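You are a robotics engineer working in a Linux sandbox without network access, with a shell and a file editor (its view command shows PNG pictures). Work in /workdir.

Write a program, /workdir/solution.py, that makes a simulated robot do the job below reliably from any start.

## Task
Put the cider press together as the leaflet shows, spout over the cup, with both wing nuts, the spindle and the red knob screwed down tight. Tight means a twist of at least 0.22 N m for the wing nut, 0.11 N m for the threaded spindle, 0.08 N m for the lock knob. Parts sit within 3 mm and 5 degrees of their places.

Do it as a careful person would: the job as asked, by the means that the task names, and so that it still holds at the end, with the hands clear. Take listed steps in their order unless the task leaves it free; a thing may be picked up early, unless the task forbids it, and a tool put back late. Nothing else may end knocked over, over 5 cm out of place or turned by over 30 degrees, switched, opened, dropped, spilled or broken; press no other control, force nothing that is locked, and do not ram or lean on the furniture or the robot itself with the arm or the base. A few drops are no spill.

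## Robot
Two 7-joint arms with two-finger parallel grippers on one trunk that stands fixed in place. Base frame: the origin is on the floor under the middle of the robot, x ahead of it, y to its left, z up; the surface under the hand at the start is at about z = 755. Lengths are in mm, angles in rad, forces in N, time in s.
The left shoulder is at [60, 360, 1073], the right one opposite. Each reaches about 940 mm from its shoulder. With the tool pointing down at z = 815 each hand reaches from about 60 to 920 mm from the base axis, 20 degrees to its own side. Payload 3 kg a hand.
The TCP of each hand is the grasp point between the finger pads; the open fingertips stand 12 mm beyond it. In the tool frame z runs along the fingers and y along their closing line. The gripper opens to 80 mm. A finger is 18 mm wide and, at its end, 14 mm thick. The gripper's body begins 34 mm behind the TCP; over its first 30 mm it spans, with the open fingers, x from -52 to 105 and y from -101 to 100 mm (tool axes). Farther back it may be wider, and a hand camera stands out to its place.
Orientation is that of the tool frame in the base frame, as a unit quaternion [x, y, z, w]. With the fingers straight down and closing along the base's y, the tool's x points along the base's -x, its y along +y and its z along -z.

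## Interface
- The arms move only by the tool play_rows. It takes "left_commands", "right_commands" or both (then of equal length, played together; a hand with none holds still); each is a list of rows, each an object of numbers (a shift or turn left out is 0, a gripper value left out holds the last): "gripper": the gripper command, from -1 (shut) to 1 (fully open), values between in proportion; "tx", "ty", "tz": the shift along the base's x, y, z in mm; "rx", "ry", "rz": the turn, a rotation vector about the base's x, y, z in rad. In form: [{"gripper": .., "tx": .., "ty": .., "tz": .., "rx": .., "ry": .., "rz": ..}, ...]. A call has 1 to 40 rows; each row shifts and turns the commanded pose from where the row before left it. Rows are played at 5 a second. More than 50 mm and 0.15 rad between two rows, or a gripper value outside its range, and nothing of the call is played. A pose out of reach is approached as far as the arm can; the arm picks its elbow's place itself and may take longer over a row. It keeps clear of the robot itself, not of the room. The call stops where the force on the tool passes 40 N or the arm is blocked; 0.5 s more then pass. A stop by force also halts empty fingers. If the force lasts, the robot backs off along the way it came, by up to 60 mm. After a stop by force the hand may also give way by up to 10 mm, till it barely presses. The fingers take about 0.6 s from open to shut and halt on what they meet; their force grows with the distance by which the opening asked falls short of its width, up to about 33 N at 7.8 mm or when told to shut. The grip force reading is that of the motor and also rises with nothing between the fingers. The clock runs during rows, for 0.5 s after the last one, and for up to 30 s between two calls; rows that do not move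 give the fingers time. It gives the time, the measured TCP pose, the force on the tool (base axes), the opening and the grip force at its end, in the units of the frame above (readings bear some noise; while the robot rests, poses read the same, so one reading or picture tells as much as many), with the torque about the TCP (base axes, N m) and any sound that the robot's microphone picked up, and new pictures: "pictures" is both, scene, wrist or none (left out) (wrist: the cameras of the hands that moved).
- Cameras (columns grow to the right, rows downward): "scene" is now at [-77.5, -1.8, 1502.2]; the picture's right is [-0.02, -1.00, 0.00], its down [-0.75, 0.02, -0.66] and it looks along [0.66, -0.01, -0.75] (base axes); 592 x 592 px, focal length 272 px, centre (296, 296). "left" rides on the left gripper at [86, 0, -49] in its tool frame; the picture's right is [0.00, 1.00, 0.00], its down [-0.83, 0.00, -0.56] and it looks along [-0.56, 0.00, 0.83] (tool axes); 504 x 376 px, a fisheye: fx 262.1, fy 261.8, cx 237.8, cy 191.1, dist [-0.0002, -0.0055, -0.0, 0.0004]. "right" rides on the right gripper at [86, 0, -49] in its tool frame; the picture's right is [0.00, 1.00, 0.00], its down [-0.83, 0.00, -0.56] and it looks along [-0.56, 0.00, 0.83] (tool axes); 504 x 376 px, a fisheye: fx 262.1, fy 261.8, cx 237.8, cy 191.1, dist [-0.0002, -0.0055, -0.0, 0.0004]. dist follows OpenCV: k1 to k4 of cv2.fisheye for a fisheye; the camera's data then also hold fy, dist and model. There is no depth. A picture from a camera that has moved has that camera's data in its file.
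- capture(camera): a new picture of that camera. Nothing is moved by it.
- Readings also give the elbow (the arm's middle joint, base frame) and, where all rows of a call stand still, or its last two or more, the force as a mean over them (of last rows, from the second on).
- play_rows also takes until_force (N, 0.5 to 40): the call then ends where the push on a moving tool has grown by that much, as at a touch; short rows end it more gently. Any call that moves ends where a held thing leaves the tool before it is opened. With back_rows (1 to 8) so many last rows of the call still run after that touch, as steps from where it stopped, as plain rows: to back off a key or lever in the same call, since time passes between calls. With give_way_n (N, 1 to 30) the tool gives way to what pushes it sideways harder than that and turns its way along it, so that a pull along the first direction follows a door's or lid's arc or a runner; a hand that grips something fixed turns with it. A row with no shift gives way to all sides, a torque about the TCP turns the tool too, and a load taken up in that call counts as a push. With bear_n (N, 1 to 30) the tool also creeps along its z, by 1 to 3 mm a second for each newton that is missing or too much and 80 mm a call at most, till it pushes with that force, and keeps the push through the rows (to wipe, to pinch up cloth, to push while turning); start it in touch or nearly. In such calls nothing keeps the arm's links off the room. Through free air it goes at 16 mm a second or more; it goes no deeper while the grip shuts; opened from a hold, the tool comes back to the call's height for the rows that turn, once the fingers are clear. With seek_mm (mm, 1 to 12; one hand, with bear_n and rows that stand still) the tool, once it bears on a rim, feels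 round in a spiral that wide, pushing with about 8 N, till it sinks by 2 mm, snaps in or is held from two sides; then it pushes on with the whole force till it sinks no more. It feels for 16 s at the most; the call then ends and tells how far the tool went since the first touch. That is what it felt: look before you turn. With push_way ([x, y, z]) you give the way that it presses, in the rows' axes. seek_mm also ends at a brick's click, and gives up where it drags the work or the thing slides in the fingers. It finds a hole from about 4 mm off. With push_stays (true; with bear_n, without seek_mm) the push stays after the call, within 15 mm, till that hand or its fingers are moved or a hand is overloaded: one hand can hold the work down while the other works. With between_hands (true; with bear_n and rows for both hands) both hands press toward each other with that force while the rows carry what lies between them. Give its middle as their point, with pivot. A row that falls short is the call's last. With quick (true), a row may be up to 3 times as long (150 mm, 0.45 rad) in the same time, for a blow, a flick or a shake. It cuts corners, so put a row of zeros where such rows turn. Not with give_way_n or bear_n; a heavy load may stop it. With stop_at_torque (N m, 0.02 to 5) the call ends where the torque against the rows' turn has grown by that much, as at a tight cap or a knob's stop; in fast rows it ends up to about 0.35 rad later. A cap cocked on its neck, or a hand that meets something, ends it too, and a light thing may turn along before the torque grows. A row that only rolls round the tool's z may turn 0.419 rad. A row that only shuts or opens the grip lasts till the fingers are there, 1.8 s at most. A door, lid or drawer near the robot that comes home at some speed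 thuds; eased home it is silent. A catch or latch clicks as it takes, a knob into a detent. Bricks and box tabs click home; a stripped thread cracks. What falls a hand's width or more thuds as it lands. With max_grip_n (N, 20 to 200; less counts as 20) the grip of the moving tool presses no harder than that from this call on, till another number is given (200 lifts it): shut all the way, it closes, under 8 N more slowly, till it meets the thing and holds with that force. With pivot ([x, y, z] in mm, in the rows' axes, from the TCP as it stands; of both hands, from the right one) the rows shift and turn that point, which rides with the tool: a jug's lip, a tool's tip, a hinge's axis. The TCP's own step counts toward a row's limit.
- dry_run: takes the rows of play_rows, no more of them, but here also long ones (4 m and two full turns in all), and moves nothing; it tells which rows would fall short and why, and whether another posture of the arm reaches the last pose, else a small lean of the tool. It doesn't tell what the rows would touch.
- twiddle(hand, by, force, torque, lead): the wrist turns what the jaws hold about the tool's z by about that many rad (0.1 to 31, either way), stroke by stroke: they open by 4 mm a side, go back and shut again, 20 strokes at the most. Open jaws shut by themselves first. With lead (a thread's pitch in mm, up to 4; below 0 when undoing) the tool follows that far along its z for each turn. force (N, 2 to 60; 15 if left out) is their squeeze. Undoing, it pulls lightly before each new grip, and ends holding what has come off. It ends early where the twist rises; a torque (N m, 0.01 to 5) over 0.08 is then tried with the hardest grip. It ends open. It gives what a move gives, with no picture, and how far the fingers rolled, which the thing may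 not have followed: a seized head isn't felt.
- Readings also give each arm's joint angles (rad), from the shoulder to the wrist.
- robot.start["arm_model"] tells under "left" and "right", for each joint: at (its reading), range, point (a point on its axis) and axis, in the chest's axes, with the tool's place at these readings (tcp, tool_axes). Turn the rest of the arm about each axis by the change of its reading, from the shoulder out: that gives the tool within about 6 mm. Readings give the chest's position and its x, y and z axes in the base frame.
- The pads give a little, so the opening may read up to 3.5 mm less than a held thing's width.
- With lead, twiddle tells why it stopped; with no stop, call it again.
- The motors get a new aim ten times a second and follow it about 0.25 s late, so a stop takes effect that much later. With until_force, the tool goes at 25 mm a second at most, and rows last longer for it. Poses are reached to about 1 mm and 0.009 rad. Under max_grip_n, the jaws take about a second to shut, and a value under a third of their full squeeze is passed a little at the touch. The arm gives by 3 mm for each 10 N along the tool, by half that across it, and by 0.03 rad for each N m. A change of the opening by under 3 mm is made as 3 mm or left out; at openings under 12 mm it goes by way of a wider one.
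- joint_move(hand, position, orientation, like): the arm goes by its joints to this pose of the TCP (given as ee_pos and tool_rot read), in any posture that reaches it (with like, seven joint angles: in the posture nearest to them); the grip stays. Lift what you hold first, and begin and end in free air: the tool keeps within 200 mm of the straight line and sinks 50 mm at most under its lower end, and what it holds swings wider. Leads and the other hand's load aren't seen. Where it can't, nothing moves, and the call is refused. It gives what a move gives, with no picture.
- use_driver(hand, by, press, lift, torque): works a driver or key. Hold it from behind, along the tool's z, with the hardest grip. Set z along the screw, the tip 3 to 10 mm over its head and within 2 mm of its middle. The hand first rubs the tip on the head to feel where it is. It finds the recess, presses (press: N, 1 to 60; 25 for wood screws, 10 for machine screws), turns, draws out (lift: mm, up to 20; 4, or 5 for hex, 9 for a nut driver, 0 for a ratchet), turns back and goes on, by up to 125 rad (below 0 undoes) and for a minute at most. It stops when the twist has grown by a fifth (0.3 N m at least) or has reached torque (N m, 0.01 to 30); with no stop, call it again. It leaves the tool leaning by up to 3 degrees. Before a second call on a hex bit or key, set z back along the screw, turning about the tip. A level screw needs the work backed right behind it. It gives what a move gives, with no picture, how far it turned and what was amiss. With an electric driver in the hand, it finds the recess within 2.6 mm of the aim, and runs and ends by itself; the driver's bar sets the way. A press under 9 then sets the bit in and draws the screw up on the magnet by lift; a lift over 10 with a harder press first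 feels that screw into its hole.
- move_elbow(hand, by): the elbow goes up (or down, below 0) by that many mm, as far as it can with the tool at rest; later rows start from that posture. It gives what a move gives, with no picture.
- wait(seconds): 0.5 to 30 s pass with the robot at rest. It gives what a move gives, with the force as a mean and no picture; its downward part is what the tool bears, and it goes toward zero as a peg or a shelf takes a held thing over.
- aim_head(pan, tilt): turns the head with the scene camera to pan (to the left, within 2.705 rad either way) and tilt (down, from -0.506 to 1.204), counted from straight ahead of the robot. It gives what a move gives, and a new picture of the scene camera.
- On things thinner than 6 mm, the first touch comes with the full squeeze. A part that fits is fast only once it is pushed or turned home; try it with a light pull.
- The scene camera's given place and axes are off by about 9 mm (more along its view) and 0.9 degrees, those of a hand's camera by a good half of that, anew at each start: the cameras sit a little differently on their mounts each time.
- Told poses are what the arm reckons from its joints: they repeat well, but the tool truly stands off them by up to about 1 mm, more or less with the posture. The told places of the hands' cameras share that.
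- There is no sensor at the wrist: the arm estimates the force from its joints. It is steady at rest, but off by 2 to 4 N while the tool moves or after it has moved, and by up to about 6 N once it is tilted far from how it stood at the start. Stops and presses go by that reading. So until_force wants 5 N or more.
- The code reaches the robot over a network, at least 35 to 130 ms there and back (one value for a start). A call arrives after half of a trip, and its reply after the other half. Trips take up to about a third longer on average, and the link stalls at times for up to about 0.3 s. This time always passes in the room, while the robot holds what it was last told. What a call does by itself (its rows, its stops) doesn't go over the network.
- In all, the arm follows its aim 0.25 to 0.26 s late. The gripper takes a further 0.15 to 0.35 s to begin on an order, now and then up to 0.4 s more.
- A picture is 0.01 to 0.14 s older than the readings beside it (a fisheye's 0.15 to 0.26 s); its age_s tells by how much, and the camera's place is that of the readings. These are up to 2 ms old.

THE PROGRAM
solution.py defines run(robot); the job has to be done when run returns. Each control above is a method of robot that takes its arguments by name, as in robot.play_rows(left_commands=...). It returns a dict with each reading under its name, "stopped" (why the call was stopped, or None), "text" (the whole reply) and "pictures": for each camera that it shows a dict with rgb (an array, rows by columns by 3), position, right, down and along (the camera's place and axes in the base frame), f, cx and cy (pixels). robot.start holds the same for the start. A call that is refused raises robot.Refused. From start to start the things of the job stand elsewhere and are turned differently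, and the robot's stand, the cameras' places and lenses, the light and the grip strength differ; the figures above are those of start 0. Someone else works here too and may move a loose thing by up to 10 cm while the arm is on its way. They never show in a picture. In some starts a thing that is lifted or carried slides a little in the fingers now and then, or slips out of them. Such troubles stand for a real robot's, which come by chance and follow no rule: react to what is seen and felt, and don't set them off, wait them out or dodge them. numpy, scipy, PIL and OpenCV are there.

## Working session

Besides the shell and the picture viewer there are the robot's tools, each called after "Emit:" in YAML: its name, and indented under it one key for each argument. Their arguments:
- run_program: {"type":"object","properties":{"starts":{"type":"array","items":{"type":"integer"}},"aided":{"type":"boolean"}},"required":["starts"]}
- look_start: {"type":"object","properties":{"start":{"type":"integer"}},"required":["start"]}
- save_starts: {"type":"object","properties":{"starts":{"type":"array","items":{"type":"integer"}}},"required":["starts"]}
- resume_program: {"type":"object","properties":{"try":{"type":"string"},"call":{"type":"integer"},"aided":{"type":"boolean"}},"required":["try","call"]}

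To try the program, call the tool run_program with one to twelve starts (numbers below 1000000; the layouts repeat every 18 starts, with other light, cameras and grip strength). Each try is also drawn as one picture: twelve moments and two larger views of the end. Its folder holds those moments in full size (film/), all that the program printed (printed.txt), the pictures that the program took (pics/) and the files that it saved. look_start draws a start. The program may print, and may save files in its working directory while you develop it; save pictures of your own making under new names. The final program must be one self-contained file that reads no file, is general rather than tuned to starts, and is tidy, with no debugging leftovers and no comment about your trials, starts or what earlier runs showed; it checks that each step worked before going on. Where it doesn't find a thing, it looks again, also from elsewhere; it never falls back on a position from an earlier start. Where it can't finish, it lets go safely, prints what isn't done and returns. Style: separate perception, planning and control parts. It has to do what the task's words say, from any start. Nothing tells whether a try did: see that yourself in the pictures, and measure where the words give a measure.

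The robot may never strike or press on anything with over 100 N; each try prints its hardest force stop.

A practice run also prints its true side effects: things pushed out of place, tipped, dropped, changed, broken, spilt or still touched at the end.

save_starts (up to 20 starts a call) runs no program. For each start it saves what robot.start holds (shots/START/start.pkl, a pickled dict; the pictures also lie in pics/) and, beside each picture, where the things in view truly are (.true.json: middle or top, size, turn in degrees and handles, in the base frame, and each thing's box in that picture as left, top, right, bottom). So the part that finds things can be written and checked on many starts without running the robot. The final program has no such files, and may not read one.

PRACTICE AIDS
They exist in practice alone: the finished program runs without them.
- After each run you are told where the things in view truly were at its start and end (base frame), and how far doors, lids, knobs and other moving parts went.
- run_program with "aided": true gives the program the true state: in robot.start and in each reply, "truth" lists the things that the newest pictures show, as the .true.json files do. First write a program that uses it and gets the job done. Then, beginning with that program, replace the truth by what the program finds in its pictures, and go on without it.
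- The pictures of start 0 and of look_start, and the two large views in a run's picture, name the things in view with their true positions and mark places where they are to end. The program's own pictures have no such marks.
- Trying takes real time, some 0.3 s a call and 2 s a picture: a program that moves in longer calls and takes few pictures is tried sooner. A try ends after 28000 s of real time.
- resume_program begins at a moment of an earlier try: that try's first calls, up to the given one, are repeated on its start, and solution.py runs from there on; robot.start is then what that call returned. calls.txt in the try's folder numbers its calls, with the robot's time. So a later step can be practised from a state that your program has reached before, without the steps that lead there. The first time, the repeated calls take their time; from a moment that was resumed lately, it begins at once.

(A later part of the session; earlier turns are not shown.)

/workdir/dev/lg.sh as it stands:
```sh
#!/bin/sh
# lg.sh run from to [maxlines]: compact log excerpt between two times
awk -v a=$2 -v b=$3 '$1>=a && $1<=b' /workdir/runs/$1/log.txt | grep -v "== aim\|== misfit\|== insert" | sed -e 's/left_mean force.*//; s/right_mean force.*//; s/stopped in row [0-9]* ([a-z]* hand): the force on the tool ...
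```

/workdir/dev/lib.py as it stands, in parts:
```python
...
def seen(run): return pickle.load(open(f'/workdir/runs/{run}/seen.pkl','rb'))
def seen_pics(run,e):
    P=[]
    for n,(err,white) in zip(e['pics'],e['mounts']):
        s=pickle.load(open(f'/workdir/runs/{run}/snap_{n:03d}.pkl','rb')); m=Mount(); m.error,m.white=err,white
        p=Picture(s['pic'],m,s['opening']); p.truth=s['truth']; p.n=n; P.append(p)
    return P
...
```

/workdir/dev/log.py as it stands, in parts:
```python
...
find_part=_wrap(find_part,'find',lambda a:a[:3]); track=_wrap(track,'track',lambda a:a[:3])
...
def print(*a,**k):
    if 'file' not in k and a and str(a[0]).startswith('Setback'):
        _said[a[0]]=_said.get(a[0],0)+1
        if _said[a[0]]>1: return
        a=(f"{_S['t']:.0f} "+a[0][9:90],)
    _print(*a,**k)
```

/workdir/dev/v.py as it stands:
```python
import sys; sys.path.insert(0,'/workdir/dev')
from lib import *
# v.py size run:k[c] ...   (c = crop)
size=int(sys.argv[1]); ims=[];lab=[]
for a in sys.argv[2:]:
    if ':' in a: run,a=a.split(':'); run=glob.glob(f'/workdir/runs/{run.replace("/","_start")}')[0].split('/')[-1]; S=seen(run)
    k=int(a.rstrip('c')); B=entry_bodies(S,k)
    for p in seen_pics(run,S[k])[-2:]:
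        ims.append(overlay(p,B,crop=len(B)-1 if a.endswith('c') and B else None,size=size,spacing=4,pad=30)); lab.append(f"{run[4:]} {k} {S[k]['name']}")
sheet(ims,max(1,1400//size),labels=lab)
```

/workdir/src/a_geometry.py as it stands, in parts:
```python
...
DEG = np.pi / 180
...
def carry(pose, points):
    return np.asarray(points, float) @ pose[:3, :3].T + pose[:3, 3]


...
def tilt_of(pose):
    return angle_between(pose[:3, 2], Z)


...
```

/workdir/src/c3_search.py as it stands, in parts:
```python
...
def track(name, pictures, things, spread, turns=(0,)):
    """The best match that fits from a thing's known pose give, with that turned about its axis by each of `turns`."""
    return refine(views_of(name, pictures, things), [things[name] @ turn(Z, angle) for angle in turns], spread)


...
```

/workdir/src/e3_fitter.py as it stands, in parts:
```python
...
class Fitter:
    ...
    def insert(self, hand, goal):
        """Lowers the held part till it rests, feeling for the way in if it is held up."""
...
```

```bash
cd /workdir; python3 dev/v.py 460 031/14:95 031/17:91 031/0:93; cp tmp/a.png tmp/b.png; grep -n "seat beam" -A8 runs/031_start1/log.txt | grep "press frame" | head -2;  grep -n "GRASP beam" runs/031_start*/log.txt | awk -F: '!s[$1]++' | cut -c1-120; cat src/d2_grasp.py
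```

```text
284- 370.2 [100] press frame p[62] [ 664.2 -121.1  877.8] y-0.6 t0.0 c1.3 e0.51 s0.0 err[-3.8 -1.1  0.8] tilt0 0.2s
runs/031_start0/log.txt:248: 325.5 GRASP beam right seat=True cost3.7 [0 1 0] w35.8 o50.8 out[[0.0, 0.0, 66.0]] 0.4s
runs/031_start1/log.txt:254: 322.2 GRASP beam right seat=False cost14.1 [ 4.7 18.6 30.   0. ] w36.1 o47.1 out[[0.0, 0.0,
runs/031_start10/log.txt:276: 324.3 GRASP beam None 2.7s
runs/031_start13/log.txt:242: 284.8 GRASP beam right seat=True cost5.2 [-10   1   0] w35.8 o50.8 out[[0.0, 0.0, 67.0]] 0
runs/031_start14/log.txt:261: 315.8 GRASP beam right seat=True cost3.5 [0 1 0] w35.8 o50.8 out[[0.0, 0.0, 66.0]] 0.3s
runs/031_start16/log.txt:338: 465.2 GRASP beam right seat=False cost27.4 [ -2.3 111.7  30.    0. ] w3.1 o14.1 out[[0.0, 
runs/031_start17/log.txt:244: 298.4 GRASP beam right seat=True cost3.5 [0 1 0] w35.8 o50.8 out[[0.0, 0.0, 66.0]] 0.4s
runs/031_start2/log.txt:290: 352.2 GRASP beam right seat=True cost5.8 [0 1 0] w35.8 o50.8 out[[0.0, 0.0, 67.0]] 0.4s
runs/031_start3/log.txt:239: 294.8 GRASP beam right seat=False cost29.4 [ -2.3 111.7  45.    0. ] w3.1 o14.1 out[[0.0, 0
runs/031_start6/log.txt:270: 329.4 GRASP beam right seat=True cost3.6 [0 1 0] w35.8 o50.8 out[[0.0, 0.0, 66.0]] 0.3s
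runs/031_start9/log.txt:321: 380.2 GRASP beam right seat=True cost5.7 [0 1 0] w35.8 o50.8 out[[0.0, 0.0, 66.0]] 0.4s


# ======================================================================================
# Planning: grasps, and where and how a held part is set down
# ======================================================================================

APPROACH, HOVER, RETREAT = 70.0, 24.0, 55.0
TIGHT_PLAY = 5.5


@dataclass
class Grasp:
    """A way to take a part; grasps with the same `style` hold it alike."""
    tool: np.ndarray
    held: np.ndarray  # the part's pose in the tool frame once the fingers have shut
    width: float
    opening: float
    cost: float
    style: tuple
    posture: np.ndarray = None  # at the beginning of the approach
    way_out: list = None


@dataclass
class Setting:
    """A way to set a held part down."""
    part: np.ndarray
    posture: np.ndarray  # while the part hovers over its place
    cost: float


@dataclass
class Stance:
    """One arm as it stands, with its room when a part is in it and when that is gone."""
    side: str
    posture: np.ndarray
    room: Room
    emptied: Room


def pinched(shape, in_tool, opening, depth=11.5):
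    """The points of a shape that lie between the pads, in the tool frame."""
    points = carry(in_tool, shape.cloud)
    x, y, z = points.T
    return points[(abs(x) < 9) & (abs(y) < opening / 2) & (z > -6) & (z < depth)]


def width_of(points):
    return np.ptp(points[:, 1]) if len(points) else 0.0


def crowding(room, tools, opening):
    """The cost of the room that is left round the fingers and round the hand, at the worst of these poses."""
    cost = 0
    for tool in tools:
        fingers, hand = room.hand_gaps(tool, opening)
        if fingers < 1.0 or hand < 4 or room.tip_gap(tool, opening) < 0:
            return np.inf
        cost = max(cost, 5 / fingers + 20 / hand)
    return cost


def off_the_floor(room, tool, opening):
    return moved(tool, max(0.3 - room.tip_gap(tool, opening), 0) * Z)


def proper_grasps(room, name, pose, slants=(0,)):
    """The grasps that the part's grip allows as it lies; a slant (in degrees) tips the closing axis."""
    grip, shape, up = GRIPS[kind_of(name)], shape_of(name), pose[2, :3]
    level = wrapped(np.arctan2(up[1], up[0]) + np.pi / 2 - np.arctan2(grip.closing[1], grip.closing[0]), np.pi)
    level = np.clip(level, -grip.give * DEG, grip.give * DEG) if norm(up[:2]) > 0.1 else 0.0
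    leans, opening = range(-grip.most_lean, grip.most_lean + 1, 10), grip.width + grip.play
    for spin, lean, flip, slant in itertools.product(grip.spins, leans, (0, 1), slants):
        pads = pose @ turn(Z, spin * DEG + level) @ tool_pose(grip.contact, -Z, grip.closing)
        pads = pads @ turn(Y, lean * DEG) @ turn(Z, flip * np.pi)
        tool = pads @ turn(X, slant * DEG) @ shift(0, 0, -grip.inset)
        if abs(pads[2, 1]) > 0.2 or tool[2, 2] > -0.55:
            continue
        raised = off_the_floor(room, tool, grip.width + TIGHT_PLAY)
        rise = raised[2, 3] - tool[2, 3]
        held = inverse(moved(pads, rise * Z) @ shift(0, 0, -grip.inset)) @ pose
        firm, edge = (width_of(pinched(shape, held, opening, depth)) for depth in (9, 11.8))
        if abs(edge - grip.width) < 3.5 and rise < 6:
            cost = 3 * (edge - firm > 1.5) + 0.3 * rise + 6 * abs(tool[2, 1]) + 3 * (1 + tool[2, 2])
            style = (lean, flip, spin if kind_of(name) == "pan" else 0)
            yield Grasp(raised, held, edge, opening, cost + 0.8 * abs(lean) / grip.most_lean, style)


def slanted_grasps(room, name, pose):
    return proper_grasps(room, name, pose, (10, -10, 18, -18))


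def any_grasps(room, name, pose):
    """Pinches from above that can carry a part in whatever attitude it lies."""
    shape = shape_of(name)
    cloud = carry(pose, shape.points)
    along = pose[:3, 2] if abs(pose[2, 2]) < 0.9 else pose[:3, 0]
    yaws = np.arctan2(along[1], along[0]) + np.arange(36) * 10 * DEG
    aside = np.array([0, 0.15, -0.15, 0.4, -0.4, 0.65, -0.65, 0.9, -0.9]) * shape.radius
    for yaw, offset, lean, slant in itertools.product(yaws, aside, (0, 15, -15, 30, -30, 45, -45), (0, 12, -12)):
        middle = cloud.mean(0) + offset * heading(yaw)
        heights = cloud[abs((cloud - middle) @ heading(yaw)) < 9, 2]
        if not len(heights):
            continue
        tool = shift(*middle[:2], max(heights.mean(), heights.max() - 28)) @ turn(Z, yaw) @ DOWN
        tool = tool @ turn(X, slant * DEG) @ turn(Y, lean * DEG) @ shift(0, 0, -4)
        points = pinched(shape, inverse(tool) @ pose, 4 * shape.radius)
        width = width_of(points)
        if not 2 < width < WIDE_OPEN - TIGHT_PLAY or not steady(points):
            continue
        opening = min(width + 11, WIDE_OPEN)
        tool = off_the_floor(room, tool @ shift(0, points[:, 1].min() + width / 2), width + TIGHT_PLAY)
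        points = pinched(shape, inverse(tool) @ pose, opening, 10)
        if abs(width_of(points) - width) < 1.5 and steady(points):
            cost = 0.15 * abs(offset) + 0.04 * abs(lean) + 0.15 * abs(slant) + 0.1 * abs(width - 12)
            yield Grasp(tool, inverse(tool) @ pose, width, opening, cost, (yaw, offset, lean, slant))


def steady(points):
    """Whether pads that shut on these points rest on them: turning the points a little would not narrow the grip."""
    x, y, z = points.T
    turned = [np.ptp(y + 0.12 * way) for way in (x, -x)] + [np.ptp(y + 0.12 * way) + 0.9 for way in (z, -z)]
    return min(turned) > np.ptp(y) - 0.1


def rubbing(room, points, way):
    """How much a part's points come near other things while it makes a series of shifts."""
    starts = np.cumsum([np.zeros(3), *way], axis=0)
    passed = [start + share * step for start, step in zip(starts, way)
              for share in np.linspace(0, 1, int(norm(step) / 4) + 1)]
    gaps = room.tree.query(np.concatenate([points[::3] + by for by in passed]), distance_upper_bound=3)[0]
    return (gaps < 2.2).sum() / len(points[::3])


def ways_out(room, name, pose):
    """Shifts that take a part from its place into free air, those that rub least on other things first."""
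    points = carry(pose, shape_of(name).cloud)
    lift = np.clip(room.floor + 85 - points[:, 2].min(), 55, 90)
    ways = [[lift * Z], [lift * pose[:3, 2] * np.sign(pose[2, 2]), 20 * Z]][:1 + (abs(pose[2, 2]) > 0.8)]
    ways += [[8 * Z, length * heading(yaw), lift * Z] for length in (20, 50) for yaw in np.arange(12) * 30 * DEG]
    return sorted(ways, key=lambda way: rubbing(room, points, way) + 0.001 * norm(way).sum() + 0.03 * len(way))[:4]


def clear_way_out(room, posture, tool, opening, ways):
    """The first of the ways along which the arm can go from a grasp; or None."""
    for way in ways:
        q, pose = posture, tool
        for step in way:
            passed = [moved(pose, share * step) for share in (0.3, 0.6, 1)]
            pose = passed[-1]
            q = room.arm.follow(q, pose) if np.isfinite(crowding(room, passed, opening)) else None
            if q is None or room.arm_gap(q) < 10:
                break
        else:
            return way
    return None


def best_grasp(stance, grasps, ways, onward_cost, bound=np.inf):
    """The cheapest grasp under `bound`, counting what it costs to go on with it; or None."""
    room, arm = stance.room, stance.room.arm
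    grasps = [g for g in grasps if any(np.isfinite(crowding(room, [g.tool], opening))
                                       for opening in (g.opening, g.width + TIGHT_PLAY))]
    postures, strains = arm.postures([grasp.tool @ shift(0, 0, -APPROACH) for grasp in grasps], stance.posture)
    costs = strains + [grasp.cost for grasp in grasps]
    best, onward = None, {}
    for k in np.argsort(costs):
        grasp = grasps[k]
        if costs[k] + onward.get(grasp.style, 0) + 1.0 >= bound:
            continue
        passed = [grasp.tool @ shift(0, 0, -back) for back in (0, 9, 20, 45, APPROACH)]
        cost, opening = min((costs[k] + cramp + crowding(room, passed, opening), opening)
                            for opening, cramp in ((grasp.opening, 0), (grasp.width + TIGHT_PLAY, 0.7)))
        down = arm.follow(postures[k], grasp.tool) if cost < bound else None
        if down is None or min(room.arm_gap(postures[k]), room.arm_gap(down)) < 10:
            continue
        way = clear_way_out(stance.emptied, down, grasp.tool, grasp.width, ways)
        if way is None:
            continue
        if grasp.style not in onward:
            onward[grasp.style] = onward_cost(grasp)
        cost += onward[grasp.style] + 0.5 * arm.strain(down) + 3 * (way is not ways[0])
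        if cost < bound:
            best, bound = replace(grasp, opening=opening, cost=cost, posture=postures[k], way_out=way), cost
    return best


def seat_of(name, things):
    """The pose in which a part is let go, before any thread draws it down."""
    seat = SEATS[name]
    return things[seat.host] @ shift(*seat.place) @ shift(0, 0, seat.travel)


def seat_poses(name, things):
    return [seat_of(name, things) @ turn(Z, yaw) for yaw in np.arange(0, 6.28, SEATS[name].period or 15 * DEG)]


def best_setting(room, poses, in_tool, opening, rise, posture=None):
    """The cheapest way to lower a held part into one of the poses from `rise` above it; or None."""
    arm = room.arm
    tools = [off_the_floor(room, pose @ inverse(in_tool), opening) for pose in poses]
    postures, costs = arm.postures([moved(tool, rise * Z) for tool in tools], posture)
    costs += [4 * max(-tool[2, 0], 0) for tool in tools]  # a low camera sees little of the place
    costs += [0.5 * (tool @ in_tool - pose)[2, 3] for tool, pose in zip(tools, poses)]  # the part would fall this far
    best = None
    for k in np.argsort(costs):
        tool, bound = tools[k], best.cost if best else np.inf
        if costs[k] + 0.5 >= bound:
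            break
        passed = [moved(tool, up * Z) for up in (0, rise / 2, rise)] + [tool @ shift(0, 0, -RETREAT)]
        cost = costs[k] + crowding(room, passed, opening)
        down = arm.follow(postures[k], tool) if cost < bound else None
        away = None if down is None else arm.follow(down, passed[-1])
        if away is not None and min(room.arm_gap(q) for q in (postures[k], down, away)) > 10:
            best = Setting(poses[k], postures[k], cost)
    return best


def resting_poses(room, name, pose, board, shoulders, count=6):
    """Poses, on free spots of the board that both arms reach well, for a part in its present attitude."""
    shape = shape_of(name)
    spots = carry(board, [(x, y, 0) for x in range(-100, 101, 20) for y in range(-360, 361, 20)])
    free = cKDTree(room.cloud[:, :2]).query(spots[:, :2])[0] - shape.radius
    stretch = np.max([norm(spots - shoulder) for shoulder in shoulders], axis=0)
    poses = []
    for spot in spots[np.argsort(0.1 * stretch - np.minimum(free, 45) + 100 * (free < 8))[:count]]:
        for yaw in np.arange(8) * 45 * DEG:
            turned = turn(Z, yaw) @ pose
            foot = np.r_[carry(turned, shape.middle)[:2], carry(turned, shape.hull)[:, 2].min()]
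            poses.append(moved(turned, spot - foot))
    return poses


def seating_tool(tool, held, seat, period):
    """The tool pose that puts a held part on its seat, turning it as little as may be."""
    part = tool @ held
    yaw = yaw_of(inverse(seat) @ aligning(part[:3, 2], seat[:3, 2]) @ part)
    return seat @ turn(Z, yaw - wrapped(yaw, period) if period else yaw) @ inverse(held)


def untried(grasps, failed):
    """The grasps that are unlike all of the tool poses that have failed."""
    return [grasp for grasp in grasps if not any(
        norm((grasp.tool - tool)[:3, 3]) < 5 and abs(grasp.tool[:3, 1] @ tool[:3, 1]) > np.cos(8 * DEG)
        and angle_between(grasp.tool[:3, 2], tool[:3, 2]) < 15 * DEG for tool in failed)]


def choose_grasp(name, things, stances, failed):
    """The best stance and grasp for a part, and whether that will seat it or only shift it to a free spot."""
    pose, shoulders = things[name], [stance.room.arm.shoulder for stance in stances]
    ways = ways_out(stances[0].emptied, name, pose)
    seats = seat_poses(name, things), SEATS[name].lead_in + HOVER
    spots = resting_poses(stances[0].emptied, name, pose, things["board"], shoulders), HOVER
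    for grasps_of, places in ((proper_grasps, seats), (slanted_grasps, seats), (proper_grasps, spots),
                              (any_grasps, spots)):
        best = None
        for stance in stances:
            def onward_cost(grasp):
                setting = best_setting(stance.emptied, places[0], grasp.held, grasp.opening, places[1])
                return setting.cost if setting else np.inf

            grasps = untried(grasps_of(stance.room, name, pose), failed)
            grasp = best_grasp(stance, grasps, ways, onward_cost, best[1].cost if best else np.inf)
            best = (stance, grasp, places is seats) if grasp else best
        if best:
            return best
    return None


@dataclass
class Drag:
    """A way to draw a low part out of a corner, with a fingertip on its top."""
    tool: np.ndarray
    opening: float
    way: np.ndarray
    posture: np.ndarray  # at the beginning of the approach
    cost: float


def drag_ways(room, points):
    """Level shifts that take a part's points away from tall things, with their costs, cheapest first."""
    tall = cKDTree(room.cloud[room.cloud[:, 2] > room.floor + 45, :2])
    ways = np.array([length * heading(yaw) for length in (20, 35, 55) for yaw in np.arange(24) * 15 * DEG])
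    here, there = (np.minimum(tall.query((points.mean(0) + by)[..., :2])[0], 70) for by in (0, ways))
    costs = 0.3 * (here - there) + [20 * rubbing(room, points, [way]) + 5 * (room.floor_gap(points + way).min() < -2)
                                    for way in ways]
    return [(ways[k], costs[k]) for k in np.argsort(costs) if there[k] > here + 5]


def touching_poses(room, point):
    """Poses of the open hand that put a fingertip on a point, with their costs."""
    tips = box_outlines(hand_boxes(WIDE_OPEN)[:2])
    for yaw, lean, slant in itertools.product(range(0, 360, 10), range(-42, 43, 7), (8, 16, 24, 32, 39)):
        for side in (1, -1):
            tool = turn(Z, yaw * DEG) @ DOWN @ turn(X, side * slant * DEG) @ turn(Y, lean * DEG)
            corners = carry(tool, tips)
            tool = moved(tool, point - corners[corners[:, 2] < corners[:, 2].min() + 0.1].mean(0))
            cost = 8 * (1 + tool[2, 2]) + crowding(room, [tool], WIDE_OPEN)
            if np.isfinite(cost):
                yield tool, cost


def plan_drag(stance, name, pose):
    """The cheapest drag for a part that no grasp can reach; or None."""
    room, arm, points = stance.emptied, stance.room.arm, carry(pose, shape_of(name).cloud)
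    touches = list(touching_poses(room, points[points[:, 2] > points[:, 2].max() - 0.7].mean(0)))
    postures, costs = arm.postures([tool @ shift(0, 0, -APPROACH) for tool, _ in touches], stance.posture)
    costs += [cost for _, cost in touches]
    best, ways = None, drag_ways(room, points)
    for k in np.argsort(costs)[:min(np.isfinite(costs).sum(), 150)]:
        tool = touches[k][0]
        down, back = arm.follow(postures[k], tool), -APPROACH * tool[:3, 2]
        if down is None or not clear_way_out(room, down, tool, WIDE_OPEN, [[0.1 * Z, back]]):
            continue
        for way, way_cost in ways:
            if best and costs[k] + way_cost >= best.cost:
                break
            if clear_way_out(room, down, tool, WIDE_OPEN, [[way, 5 * Z, back]]):
                best = Drag(tool, WIDE_OPEN, way, postures[k], costs[k] + way_cost)
    return best


def turning_posture(arm, name, pose, margin=0.0):
    """The posture over a part that is to be screwed, late in a stroke, and its cost; `margin` adds reach."""
    place = carry(pose, (0, 0, TURNINGS[kind_of(name)].height + HOVER))
    place += margin * unit((place - arm.shoulder) * (1, 1, 0))
    postures, costs = arm.postures([shift(*place) @ turn(Z, yaw) @ DOWN for yaw in np.arange(4) * 90 * DEG])
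    return np.r_[postures[costs.argmin(), :6], arm.stroke_end - 0.8 * arm.clockwise], costs.min()


def pull_needed(arms, things):
    """The shift of the frame that lets an arm screw over its middle with the hand upright."""
    frame = things["frame"]
    arm = min(arms, key=lambda arm: norm(arm.shoulder - frame[:3, 3]))
    knob = frame @ shift(0, 0, SHOULDER_Z + SEATS["knob"].place[2] + SEATS["knob"].travel)
    if np.isfinite(turning_posture(arm, "knob", knob, 4)[1]):
        return np.zeros(3)
    toward = unit((arm.shoulder - frame[:3, 3]) * (1, 1, 0))
    enough = (by for by in range(10, 46, 5) if np.isfinite(turning_posture(arm, "knob", knob, 20 - by)[1]))
    return next(enough, 46) * toward


def in_the_way(name, things, pull):
    """Whether a loose part would be pushed or hemmed in by the frame if that were drawn nearer."""
    frames = [moved(things["frame"], share * pull) for share in (0, 0.5, 1)]
    posts = np.concatenate([carry(frame, [(0, -POST_Y, 0), (0, POST_Y, 0)]) for frame in frames])
    foot = cKDTree(np.concatenate([carry(frame, SHAPES["frame"].cloud)[:, :2] for frame in frames[1:]]))
    points = carry(things[name], shape_of(name).cloud)
    return norm((posts - points.mean(0))[:, :2]).min() < 65 or foot.query(points[:, :2])[0].min() < 2


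def on_seat(name, things, loose=False):
    """A part's pose squared to its seat; a `loose` one keeps its sideways offset."""
    seat, period = seat_of(name, things), SEATS[name].period
    off = inverse(seat) @ things[name]
    yaw = yaw_of(righted(off))
    aside = carry(off, shape_of(name).middle * Z) * (loose, loose, 0)
    return seat @ shift(*aside) @ turn(Z, yaw - wrapped(yaw, period) if period else yaw)
```

View /workdir/tmp/b.png

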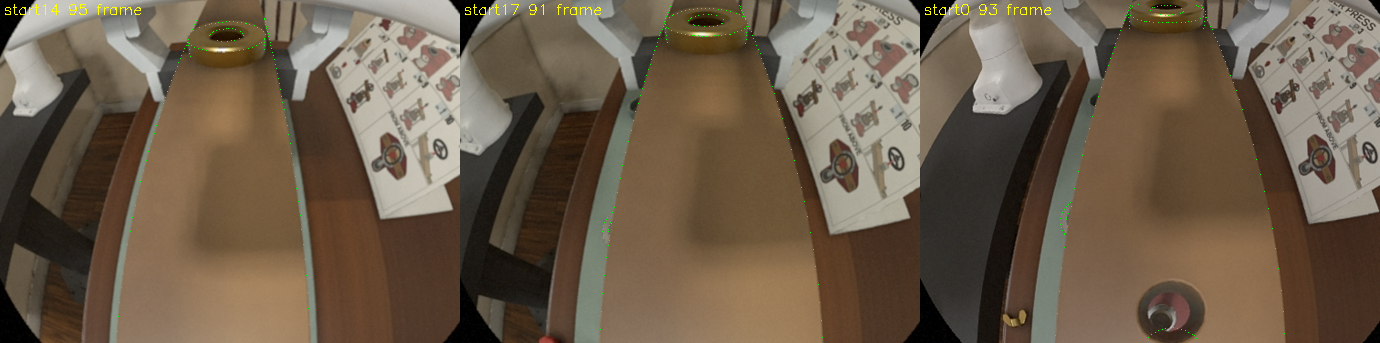

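```bash
cd /workdir; for n in 1 2 3 6 9 10 13; do echo "--- $n: "; awk '/== seat beam/{f=1} /== (fetch|lay)/{f=0} f' runs/031_start$n/log.txt | awk '/held beam/{h=$0} /press frame/{p=$0} /== insert/{print h; print p; g=1} g&&/#/{print} /o5[0-9]/{if(g) exit}' | sed -e 's/stopped in row [0-9]* ([a-z]* hand): the force on the tool cha.*/TOUCH/; s/left_mean force.*//; s/right_mean force.*//; s/  */ /g' | cut -c1-150; done; for n in 3 16 1 10; do echo "-- $n"; grep -B5 "GRASP beam" runs/031_start$n/log.txt | grep "find beam\|track beam" | head -2 | cut -c1-130; grep "find beam" runs/031_start$n/log.txt | head -3| cut -c1-130; done
```

```text
--- 1: 
 377.3 [108] held beam p[65] [ 698.4 -120.9 1006.6] y-1.1 t0.3 c0.7 e0.57 s0.5 err[-1.6 0.1 -1.4] tilt1 0.1s
 377.3 [109] press frame p[65] [ 664.3 -120.5 877.8] y-1.0 t0.0 c1.7 e0.63 s0.0 err[-3.7 -0.5 0.8] tilt0 0.1s
 380.0 #250 play r [ 0. 0. -39.6] until_force -> [ 699.2 -120.6 976.3] F[ 1.1 1.1 -3.3] Tz0.45 o36.1 q7=-1.07 TOUCH
 385.9 #251 play r bear_n seek_mm -> [ 699.5 -120.2 970.6] F[-1.8 -1.1 -2.4] Tz0.24 o36.1 q7=-1.06 
 387.0 #252 play r -> [ 699.6 -120.2 970.6] F[-0.5 -0.6 -2.5] Tz0.05 o50.9 q7=-1.06 
--- 2: 
 377.9 [111] held beam p[69] [ 764.6 -31.7 1006.9] y3.5 t0.0 c0.9 e0.61 s0.4 err[-0.4 0.3 -2.1] tilt0 0.1s
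 377.9 [112] press frame p[69] [729.5 -34.3 877.4] y3.6 t0.0 c1.9 e0.52 s0.0 err[-1.5 -1.3 0.4] tilt0 0.1s
 381.3 #280 play r [ 0. 0. -39.] until_force -> [763.7 -32. 976.2] F[ 0.6 0. -1.5] Tz-0.08 o36.0 q7=-1.18 TOUCH
 382.5 #281 play r -> [763.7 -32. 976.4] F[0.8 0. 0.3] Tz-0.11 o51.0 q7=-1.18 
--- 3: 
 389.8 [107] held beam p[66] [ 750.2 30.8 1009.1] y180.0 t0.2 c0.4 e0.59 s0.4 err[-0.8 0.8 -0.9] tilt0 0.2s
 389.8 [108] press frame p[66] [716.1 30.8 878.1] y-0.2 t0.0 c1.7 e0.73 s0.0 err[-1.9 0.8 1.1] tilt0 0.2s
 392.8 #257 play r [ 0. 0. -41.9] until_force -> [751. 29.6 971.1] F[ 0.9 0. -2.8] Tz0.08 o35.8 q7=1.85 TOUCH
 394.0 #258 play r -> [751. 29.7 971.3] F[ 1.4 0.3 -1.4] Tz0.05 o50.9 q7=1.86 
--- 6: 
 348.4 [103] held beam p[64] [ 751.5 -118.5 1011.8] y-0.5 t0.2 c1.0 e0.64 s0.3 err[ 1.5 -0.5 -0.2] tilt0 0.1s
 348.4 [104] press frame p[64] [ 717.3 -118.4 877.4] y-0.4 t0.0 c1.2 e0.41 s0.0 err[-0.7 1.6 0.4] tilt0 0.1s
 350.1 #246 play r [ 0. 0. -45.3] until_force -> [ 751.1 -118.3 1000.8] F[-0.4 1.2 2.9] Tz0.08 o36.0 q7=-1.19 TOUCH
 354.9 #247 play r bear_n seek_mm -> [ 750.4 -119.4 969.8] F[ 1.9 -0.8 1.5] Tz0.09 o36.0 q7=-1.19 
 355.9 #248 play r -> [ 750.5 -119.4 969.8] F[ 2.3 -0.7 1.3] Tz0.03 o50.8 q7=-1.19 
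--- 9: 
 400.6 [119] held beam p[75] [ 762.4 -31.7 1013.2] y3.1 t0.3 c0.9 e0.67 s0.4 err[ 0.4 -1.7 0.2] tilt0 0.2s
 400.6 [120] press frame p[75] [728.3 -33.8 877.9] y3.2 t0.0 c1.8 e0.71 s0.0 err[-2.7 -0.8 0.9] tilt0 0.2s
 403.7 #298 play r [ 0. 0. -46.1] until_force -> [762.4 -30.2 970.1] F[0.4 0.6 1.5] Tz-0.04 o35.8 q7=-1.17 TOUCH
 404.9 #299 play r -> [762.4 -30.2 970.1] F[0.4 0.8 1.5] Tz-0.04 o50.8 q7=-1.17 
--- 10: 
 424.2 [115] held beam p[73] [ 762.1 93. 1007.2] y-1.1 t0.2 c1.0 e0.67 s0.6 err[0.1 0. 1.2] tilt1 0.2s
 424.2 [116] press frame p[73] [727.6 93.3 877.6] y-1.1 t0.0 c1.4 e0.64 s0.0 err[-2.4 -0.7 0.6] tilt0 0.2s
 427.8 #283 play r [ 0. 0. -38.] until_force -> [761.5 89.5 970.2] F[-2.4 0.1 3.1] Tz-0.01 o36.0 q7=1.77 stops so far: 1, the hardest at 40 N TOUCH
 429.0 #284 play r -> [761.4 89.4 970.2] F[-1.8 -0.2 2.2] Tz0.06 o51.0 q7=1.77 
--- 13: 
 309.6 [95] held beam p[58] [ 750.5 29.3 1013.2] y-179.8 t0.3 c0.5 e0.68 s0.5 err[ 0.5 -1.7 -0.8] tilt0 0.2s
 309.6 [96] press frame p[58] [716.1 29.2 878.1] y0.3 t0.0 c1.9 e0.58 s0.0 err[-1.9 -0.8 1.1] tilt0 0.1s
 312.6 #220 play r [ 0. 0. -45.9] until_force -> [750.9 30.6 970.3] F[ 0.8 1.2 -0.6] Tz0.27 o35.8 q7=1.85 TOUCH
 313.8 #221 play r -> [750.6 31.4 970.8] F[0.6 1.1 1. ] Tz0.22 o50.9 q7=1.85 
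-- 3
 294.8 [85] find beam p[51, 52] [ 819.6 -240.3  782.5] y-179.9 t179.0 c1.5 e0.53 s1.2 err[-0.4 -0.3 -7.5] tilt0 6.2s
 329.7 [90] find beam p[55, 56] [ 821.7 -235.2  782.5] y-178.5 t179.0 c1.5 e0.51 s1.2 err[-0.3  0.8 -7.5] tilt0 6.2s
  46.7 [1] find beam p[0, 1, 2, 3, 4, 5, 6, 7] [ 820.3 -239.8  788.4] y0.1 t0.0 c1.8 e0.76 s1.3 err[ 0.3  0.2 -1.6] tilt0 2.0s
 294.8 [85] find beam p[51, 52] [ 819.6 -240.3  782.5] y-179.9 t179.0 c1.5 e0.53 s1.2 err[-0.4 -0.3 -7.5] tilt0 6.2s
 329.7 [90] find beam p[55, 56] [ 821.7 -235.2  782.5] y-178.5 t179.0 c1.5 e0.51 s1.2 err[-0.3  0.8 -7.5] tilt0 6.2s
-- 16
 465.2 [104] find beam p[72, 73] [ 821.3 -290.7  781.9] y-179.9 t179.0 c1.4 e0.51 s1.2 err[ 1.3 -0.7 -8.1] tilt0 7.4s
 504.1 [109] find beam p[76, 77] [ 823.4 -285.6  788.6] y2.1 t0.0 c1.7 e0.59 s1.3 err[ 1.4 -0.6 -1.4] tilt0 0.3s
  49.1 [1] find beam p[0, 1, 2, 3, 4, 5, 6, 7] [ 821.3 -290.8  788.9] y-0.1 t0.0 c1.8 e0.73 s1.3 err[ 1.3 -0.8 -1.1] tilt0 1.5s
 465.2 [104] find beam p[72, 73] [ 821.3 -290.7  781.9] y-179.9 t179.0 c1.4 e0.51 s1.2 err[ 1.3 -0.7 -8.1] tilt0 7.4s
 504.1 [109] find beam p[76, 77] [ 823.4 -285.6  788.6] y2.1 t0.0 c1.7 e0.59 s1.3 err[ 1.4 -0.6 -1.4] tilt0 0.3s
-- 1
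 322.2 [90] find beam p[53, 54] [ 768.9 -407.8  782.3] y179.9 t179.0 c0.7 e0.37 s1.2 err[ -1.1 -17.8  -7.7] tilt0 6.5s
 351.6 [94] find beam p[57, 58] [ 768.6 -389.8  788.5] y0.0 t0.0 c1.3 e0.50 s1.2 err[-1.4  0.2 -1.5] tilt0 0.3s
  49.0 [1] find beam p[0, 1, 2, 3, 4, 5, 6, 7] [ 768.9 -390.5  789.3] y-0.2 t0.0 c1.7 e0.63 s1.3 err[-1.1 -0.5 -0.7] tilt0 1.7s
 322.2 [90] find beam p[53, 54] [ 768.9 -407.8  782.3] y179.9 t179.0 c0.7 e0.37 s1.2 err[ -1.1 -17.8  -7.7] tilt0 6.5s
 351.6 [94] find beam p[57, 58] [ 768.6 -389.8  788.5] y0.0 t0.0 c1.3 e0.50 s1.2 err[-1.4  0.2 -1.5] tilt0 0.3s
-- 10
 324.3 [95] find beam p[59, 60] [ 870.3 -190.8  782. ] y-179.9 t179.0 c1.5 e0.55 s1.2 err[ 0.3 -0.8 -8. ] tilt0 6.7s
 349.4 [97] find beam p[61, 62] [ 870.3 -190.7  782. ] y-179.8 t179.0 c1.5 e0.56 s1.2 err[ 0.3 -0.7 -8. ] tilt0 5.6s
  45.9 [1] find beam p[0, 1, 2, 3, 4, 5, 6, 7] [ 870.3 -191.   788.4] y0.1 t0.0 c1.8 e0.75 s1.3 err[ 0.3 -1.  -1.6] tilt0 1.6s
 324.3 [95] find beam p[59, 60] [ 870.3 -190.8  782. ] y-179.9 t179.0 c1.5 e0.55 s1.2 err[ 0.3 -0.8 -8. ] tilt0 6.7s
 349.4 [97] find beam p[61, 62] [ 870.3 -190.7  782. ] y-179.8 t179.0 c1.5 e0.56 s1.2 err[ 0.3 -0.7 -8. ] tilt0 5.6s
```

```bash
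cd /workdir; cat > tmp/t1.py <<'E'
import sys; sys.path.insert(0,'/workdir/dev')
from lib import *
_ref=refine
for run,k in (('031_start3',85),('031_start16',104),('031_start1',90),('031_start10',95)):
    S=seen(run); e=S[k]; P=seen_pics(run,e)
    def refine(*a,**k):
        m=_ref(*a,**k); print('   ',len(a[1]),carry(m.pose,a[0][0].shape.middle),'t%.0f c%.2f e%.2f s%.2f sc%.2f'%(tilt_of(m.pose)/DEG,m.colour,m.edges,m.seen,m.score)); return m
    import lib; lib.refine=refine
    print(run); lib.find_part('beam',P,e['things'],*e['args']); print('  track'); lib.track('beam',P,e['things'],(4,4,4,.2,.2,.3))
E
python3 tmp/t1.py; python3 dev/v.py 460 031/3:85 031/1:90
```

```text
031_start3
    1 [ 819.75 -185.22  788.49] t0 c0.60 e0.31 s1.17 sc0.82
    1 [ 819.84 -258.96  788.49] t0 c1.04 e0.40 s1.25 sc1.60
    5 [ 819.77 -185.8   781.2 ] t180 c0.84 e0.36 s1.11 sc1.13
    1 [ 819.61 -185.84  781.1 ] t179 c0.85 e0.35 s1.11 sc1.13
    5 [ 819.77 -240.36  781.44] t180 c1.54 e0.54 s1.17 sc2.34
    1 [ 819.63 -240.29  781.41] t179 c1.53 e0.53 s1.18 sc2.32
  track
    1 [ 819.83 -239.73  788.58] t0 c1.72 e0.58 s1.24 sc2.82
031_start16
    1 [ 821.12 -310.55  788.65] t0 c0.94 e0.37 s1.25 sc1.42
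    5 [ 821.21 -224.44  781.41] t180 c0.64 e0.30 s1.10 sc0.80
    1 [ 821.41 -224.48  781.33] t179 c0.64 e0.30 s1.10 sc0.80
    5 [ 821.18 -290.76  781.5 ] t180 c1.42 e0.51 s1.17 sc2.16
    1 [ 821.34 -290.67  781.53] t179 c1.42 e0.51 s1.17 sc2.16
  track
    1 [ 821.17 -290.59  788.7 ] t0 c1.63 e0.56 s1.23 sc2.66
031_start1
    1 [ 768.54 -411.65  788.69] t0 c0.49 e0.33 s1.26 sc0.78
    5 [ 770.56 -408.42  779.54] t174 c0.65 e0.32 s1.19 sc0.90
    1 [ 768.87 -407.79  781.28] t179 c0.69 e0.37 s1.19 sc1.04
  track
    1 [ 768.53 -390.05  788.72] t0 c1.15 e0.50 s1.24 sc1.95
031_start10
    1 [ 870.01 -155.87  788.73] t0 c0.87 e0.35 s1.19 sc1.25
    1 [ 870.1  -210.8   788.84] t0 c1.03 e0.39 s1.26 sc1.59
    5 [ 870.29 -155.26  781.43] t179 c0.98 e0.40 s1.13 sc1.40
    1 [ 870.27 -155.36  781.46] t179 c0.98 e0.40 s1.13 sc1.40
    5 [ 870.29 -191.02  781.56] t179 c1.53 e0.55 s1.17 sc2.37
    1 [ 870.31 -190.85  781.6 ] t179 c1.53 e0.55 s1.17 sc2.36
  track
    1 [ 870.14 -190.91  788.76] t0 c1.72 e0.60 s1.24 sc2.86
```

View /workdir/tmp/a.png

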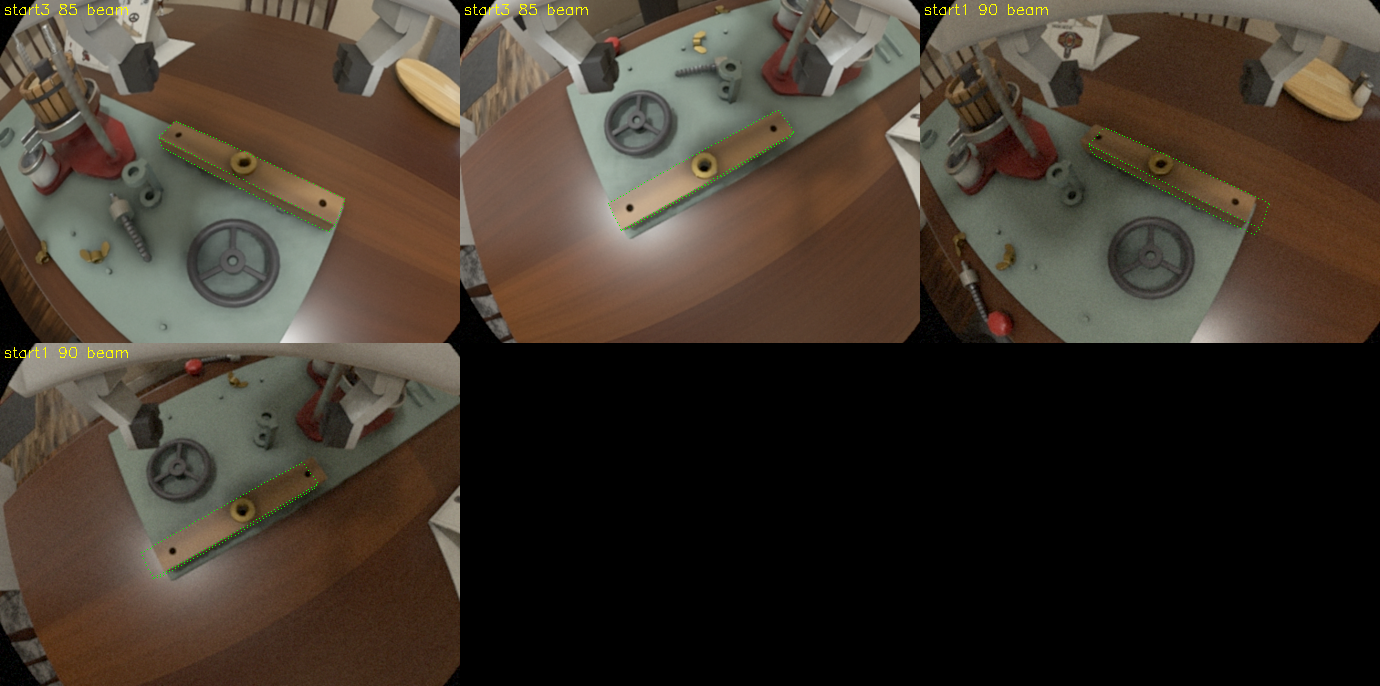

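```bash
cd /workdir; sh dev/lg.sh 031_start0 908 950 30 170; echo; sh dev/lg.sh 031_start6 715 740 22 170
```

```text
 908.2 #562 play l [0. 0. 73.] -> [314.7 115.1 853.4] F[-1. 1. -1.8] Tz-0.15 o39.0 stops so far: 2, the hardest at 40 N
 909.3 [160] held nut 2 p[120] [317.2 114.5 849.7] y91.3 t91.2 c0.9 e0.63 s0.9 err[-0.8 -0.5 0.7] tilt90
 909.3 == seat nut 2 (call 564)
 912.2 #565 join l -> [245.5 189.6 1044.9] F[-0.8 -1.1 -1.2] Tz-0.03 o39.0 stops so far: 2, the hardest at 40 N
 914.6 #566 join l -> [452.3 84.8 1025.3] F[-1.7 0.7 0.2] Tz0.21 o39.0 stops so far: 2, the hardest at 40 N
 915.7 [161] held nut 2 p[121] [452. 80.7 1022.9] y165.4 t0.5 c0.4 e0.71 s0.9 err[-0. 0.7 1.9] tilt1
 915.7 [162] press frame p[121] [418.7 -21.2 878.] y0.4 t0.0 c1.0 e0.61 s0.1 err[-0.3 -1.2 1.] tilt0
 915.7 [163] track frame p[121] [418.6 -21.1 878.] y0.4 t0.0 c-0.0 e0.35 s0.0 err[-0.4 -1.1 1.] tilt0
 915.7 aim [0.1 -1.4 -25.5] [-0.4 -0.4 0.] held [-13.2 -0. 3.7] [100. -0.4 2.3]
 917.2 #569 play l [0.1 -1.4 -14.] -> [452.5 83.4 1011.4] F[-0.7 1.2 1.1] Tz0.17 o39.0 stops so far: 2, the hardest at 40 N
 918.3 [164] held nut 2 p[122] [452.2 79.1 1009.] y165.3 t0.4 c0.4 e0.68 s0.9 err[0.2 0.1 1.] tilt2
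 918.3 [165] press frame p[122] [418.8 -21.8 877.8] y0.5 t0.0 c1.0 e0.62 s0.1 err[-0.2 -1.8 0.8] tilt0
 918.3 [166] track frame p[122] [418.6 -21.7 877.8] y0.5 t0.0 c-0.0 e0.32 s0.0 err[-0.4 -1.7 0.8] tilt0
 918.3 aim [-0.1 -0.5 -11.8] [-0.4 0.1 -0.] held [-13.1 0. 3.5] [100. -0.5 3.1]
 919.7 #572 play l [-0.1 -0.5 -4.3] -> [452. 82.4 1006.8] F[-0.9 0.9 0.5] Tz0.21 o39.0 stops so far: 2, the hardest at 40 N
 920.8 [167] held nut 2 p[123] [452. 78.1 1004.4] y165.2 t0.1 c0.3 e0.68 s0.9 err[0. 0.1 1.4] tilt2
 920.8 [168] press frame p[123] [418.5 -21.8 877.8] y0.5 t0.0 c1.4 e0.64 s0.1 err[-0.5 -1.8 0.8] tilt0
 920.8 [169] track frame p[123] [418.1 -21.8 877.8] y0.5 t0.0 c-0.0 e0.45 s0.0 err[-0.9 -1.8 0.8] tilt0
 920.8 aim [-0.5 0.4 -7.2] [0.1 0. 0.] held [-13.2 0. 3.6] [100. -0.6 3.1]
 922.2 #575 play l [-0.5 0.4 -1.7] -> [451.4 83.8 1005.8] F[-1.6 -0.1 0.3] Tz0.28 o39.0 stops so far: 2, the hardest at 40 N
 923.3 [170] held nut 2 p[124] [450.8 79. 1003.1] y165.3 t0.2 c0.3 e0.67 s0.9 err[-0.2 0. 1.1] tilt2
 923.3 [171] press frame p[124] [417.9 -21.8 877.8] y0.5 t0.0 c1.0 e0.63 s0.1 err[-1.1 -1.8 0.8] tilt0
 923.3 [172] track frame p[124] [417.7 -21.7 877.8] y0.5 t0.0 c-0.0 e0.47 s0.0 err[-1.3 -1.7 0.8] tilt0
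 923.3 aim [0.3 -0.5 -5.9] [0.2 -0. 0.] held [-13.2 0. 3.5] [100. -0.6 3.]
 924.7 #578 play l [0.3 -0.5 -1.9] -> [452.3 82.5 1003.] F[-1.9 1. 0.8] Tz0.32 o39.0 stops so far: 2, the hardest at 40 N
 925.8 #579 play l [0. 0. -8.3] until_force -> [451.8 82.5 1002.3] F[-1. 2.3 -0.2] Tz0.24 o39.0 stops so far: 2, the hardest at 40 N TOUCH
 930.9 #580 play l bear_n seek_mm -> [451.7 83.9 998.9] F[-1.7 2.1 1.] Tz0.28 o14.8 
 930.9 SETBACK the nut 2 has slipped out
 930.9 == recover (call 580)
 931.9 #581 play l -> [451.6 83.8 998.9] F[-1.4 0.5 -0.1] Tz0.29 o28.9 

 716.4 #469 play r [0.5 -0.2 -32.3] until_force -> [589.4 -267.8 778.8] F[2. 0.7 3.7] Tz0.1 o50.2 stops so far: 1, the hardest at 40 N TOUCH
 717.2 #470 play r [0. 0. 0.7] -> [589.4 -267.8 778.8] F[1.8 0.9 3.8] Tz0.1 o50.2 stops so far: 1, the hardest at 40 N
 718.8 #471 play r -> [589.3 -267.5 779.2] F[1.9 1.4 2.7] Tz0.05 o39.3 
 720.2 #472 play r [0. 0. 73.] -> [589.6 -267.7 852.2] F[-0.1 0.7 0.8] Tz-0.11 o39.3 stops so far: 1, the hardest at 40 N
 721.2 [149] held nut 2 p[102] [594. -265.6 848.5] y109.8 t90.9 c0.7 e0.49 s0.9 err[-0. 0.4 0.5] tilt90
 721.2 == seat nut 2 (call 474)
 725.5 #475 join r -> [651.4 2.4 1025.] F[-0.3 -0.6 -0.4] Tz-0.05 o39.3 stops so far: 1, the hardest at 40 N
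 726.8 #476 join r -> [749. -21.4 1026.1] F[-0.5 2.8 -0.8] Tz-0.29 o39.3 stops so far: 1, the hardest at 40 N
 727.8 [150] held nut 2 p[103] [753.8 -21.3 1022.] y-120.8 t0.2 c0.8 e0.53 s0.9 err[0.8 0.7 0.] tilt1
 727.8 [151] press frame p[103] [717.5 -119.8 877.1] y-0.3 t0.0 c0.8 e0.64 s0.1 err[-0.5 0.2 0.1] tilt0
 727.8 [152] track frame p[103] [717.4 -120. 877.1] y-0.3 t0.0 c0.3 e0.37 s0.0 err[-0.6 -0. 0.1] tilt0
 727.8 aim [-1.6 1.1 -25.5] [-0.1 0.1 0.] held [-14.4 -0. 4.1] [100. 0.5 0.7]
 729.2 #479 play r [-1.6 1.1 -14.] -> [746.7 -20. 1011.9] F[0.7 1.5 0.8] Tz-0.01 o39.3 stops so far: 1, the hardest at 40 N
 730.2 [153] held nut 2 p[104] [751.5 -20.3 1007.6] y-120.8 t1.0 c0.8 e0.47 s0.8 err[0.5 0.7 -0.4] tilt1
 730.2 [154] press frame p[104] [717.1 -119.7 877.1] y-0.3 t0.0 c1.0 e0.59 s0.1 err[-0.9 0.3 0.1] tilt0
 730.2 [155] track frame p[104] [716.9 -119.7 877.1] y-0.4 t0.0 c0.2 e0.63 s0.0 err[-1.1 0.3 0.1] tilt0
 730.2 aim [0.4 0.4 -11.] [-0.2 1. 0.] held [-14.6 -0.1 4.3] [100. 1. -0.7]
 731.4 #482 play r [0.4 0.4 -3.5] R [-0.2 1. 0.] -> [747.4 -18.9 1008.8] F[1.6 -0.5 0.7] Tz0.17 o39.3 stops so far: 1, the hardest at 40 N
 732.5 [156] held nut 2 p[105] [752.3 -19.3 1005.2] y-119.7 t1.0 c0.8 e0.48 s0.8 err[0.3 0.7 0.2] tilt1
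 732.5 [157] press frame p[105] [717.2 -120.3 877.] y-0.3 t0.0 c0.8 e0.58 s0.1 err[-0.8 -0.3 -0.] tilt0
 732.5 [158] track frame p[105] [717.2 -120.3 877.] y-0.3 t0.0 c0.3 e0.67 s0.0 err[-0.8 -0.3 -0.] tilt0
 732.5 aim [-0.2 -1.2 -8.8] [-0.2 1. 0.] held [-14.2 -0.1 4.2] [100. 1.5 -2.5]
```

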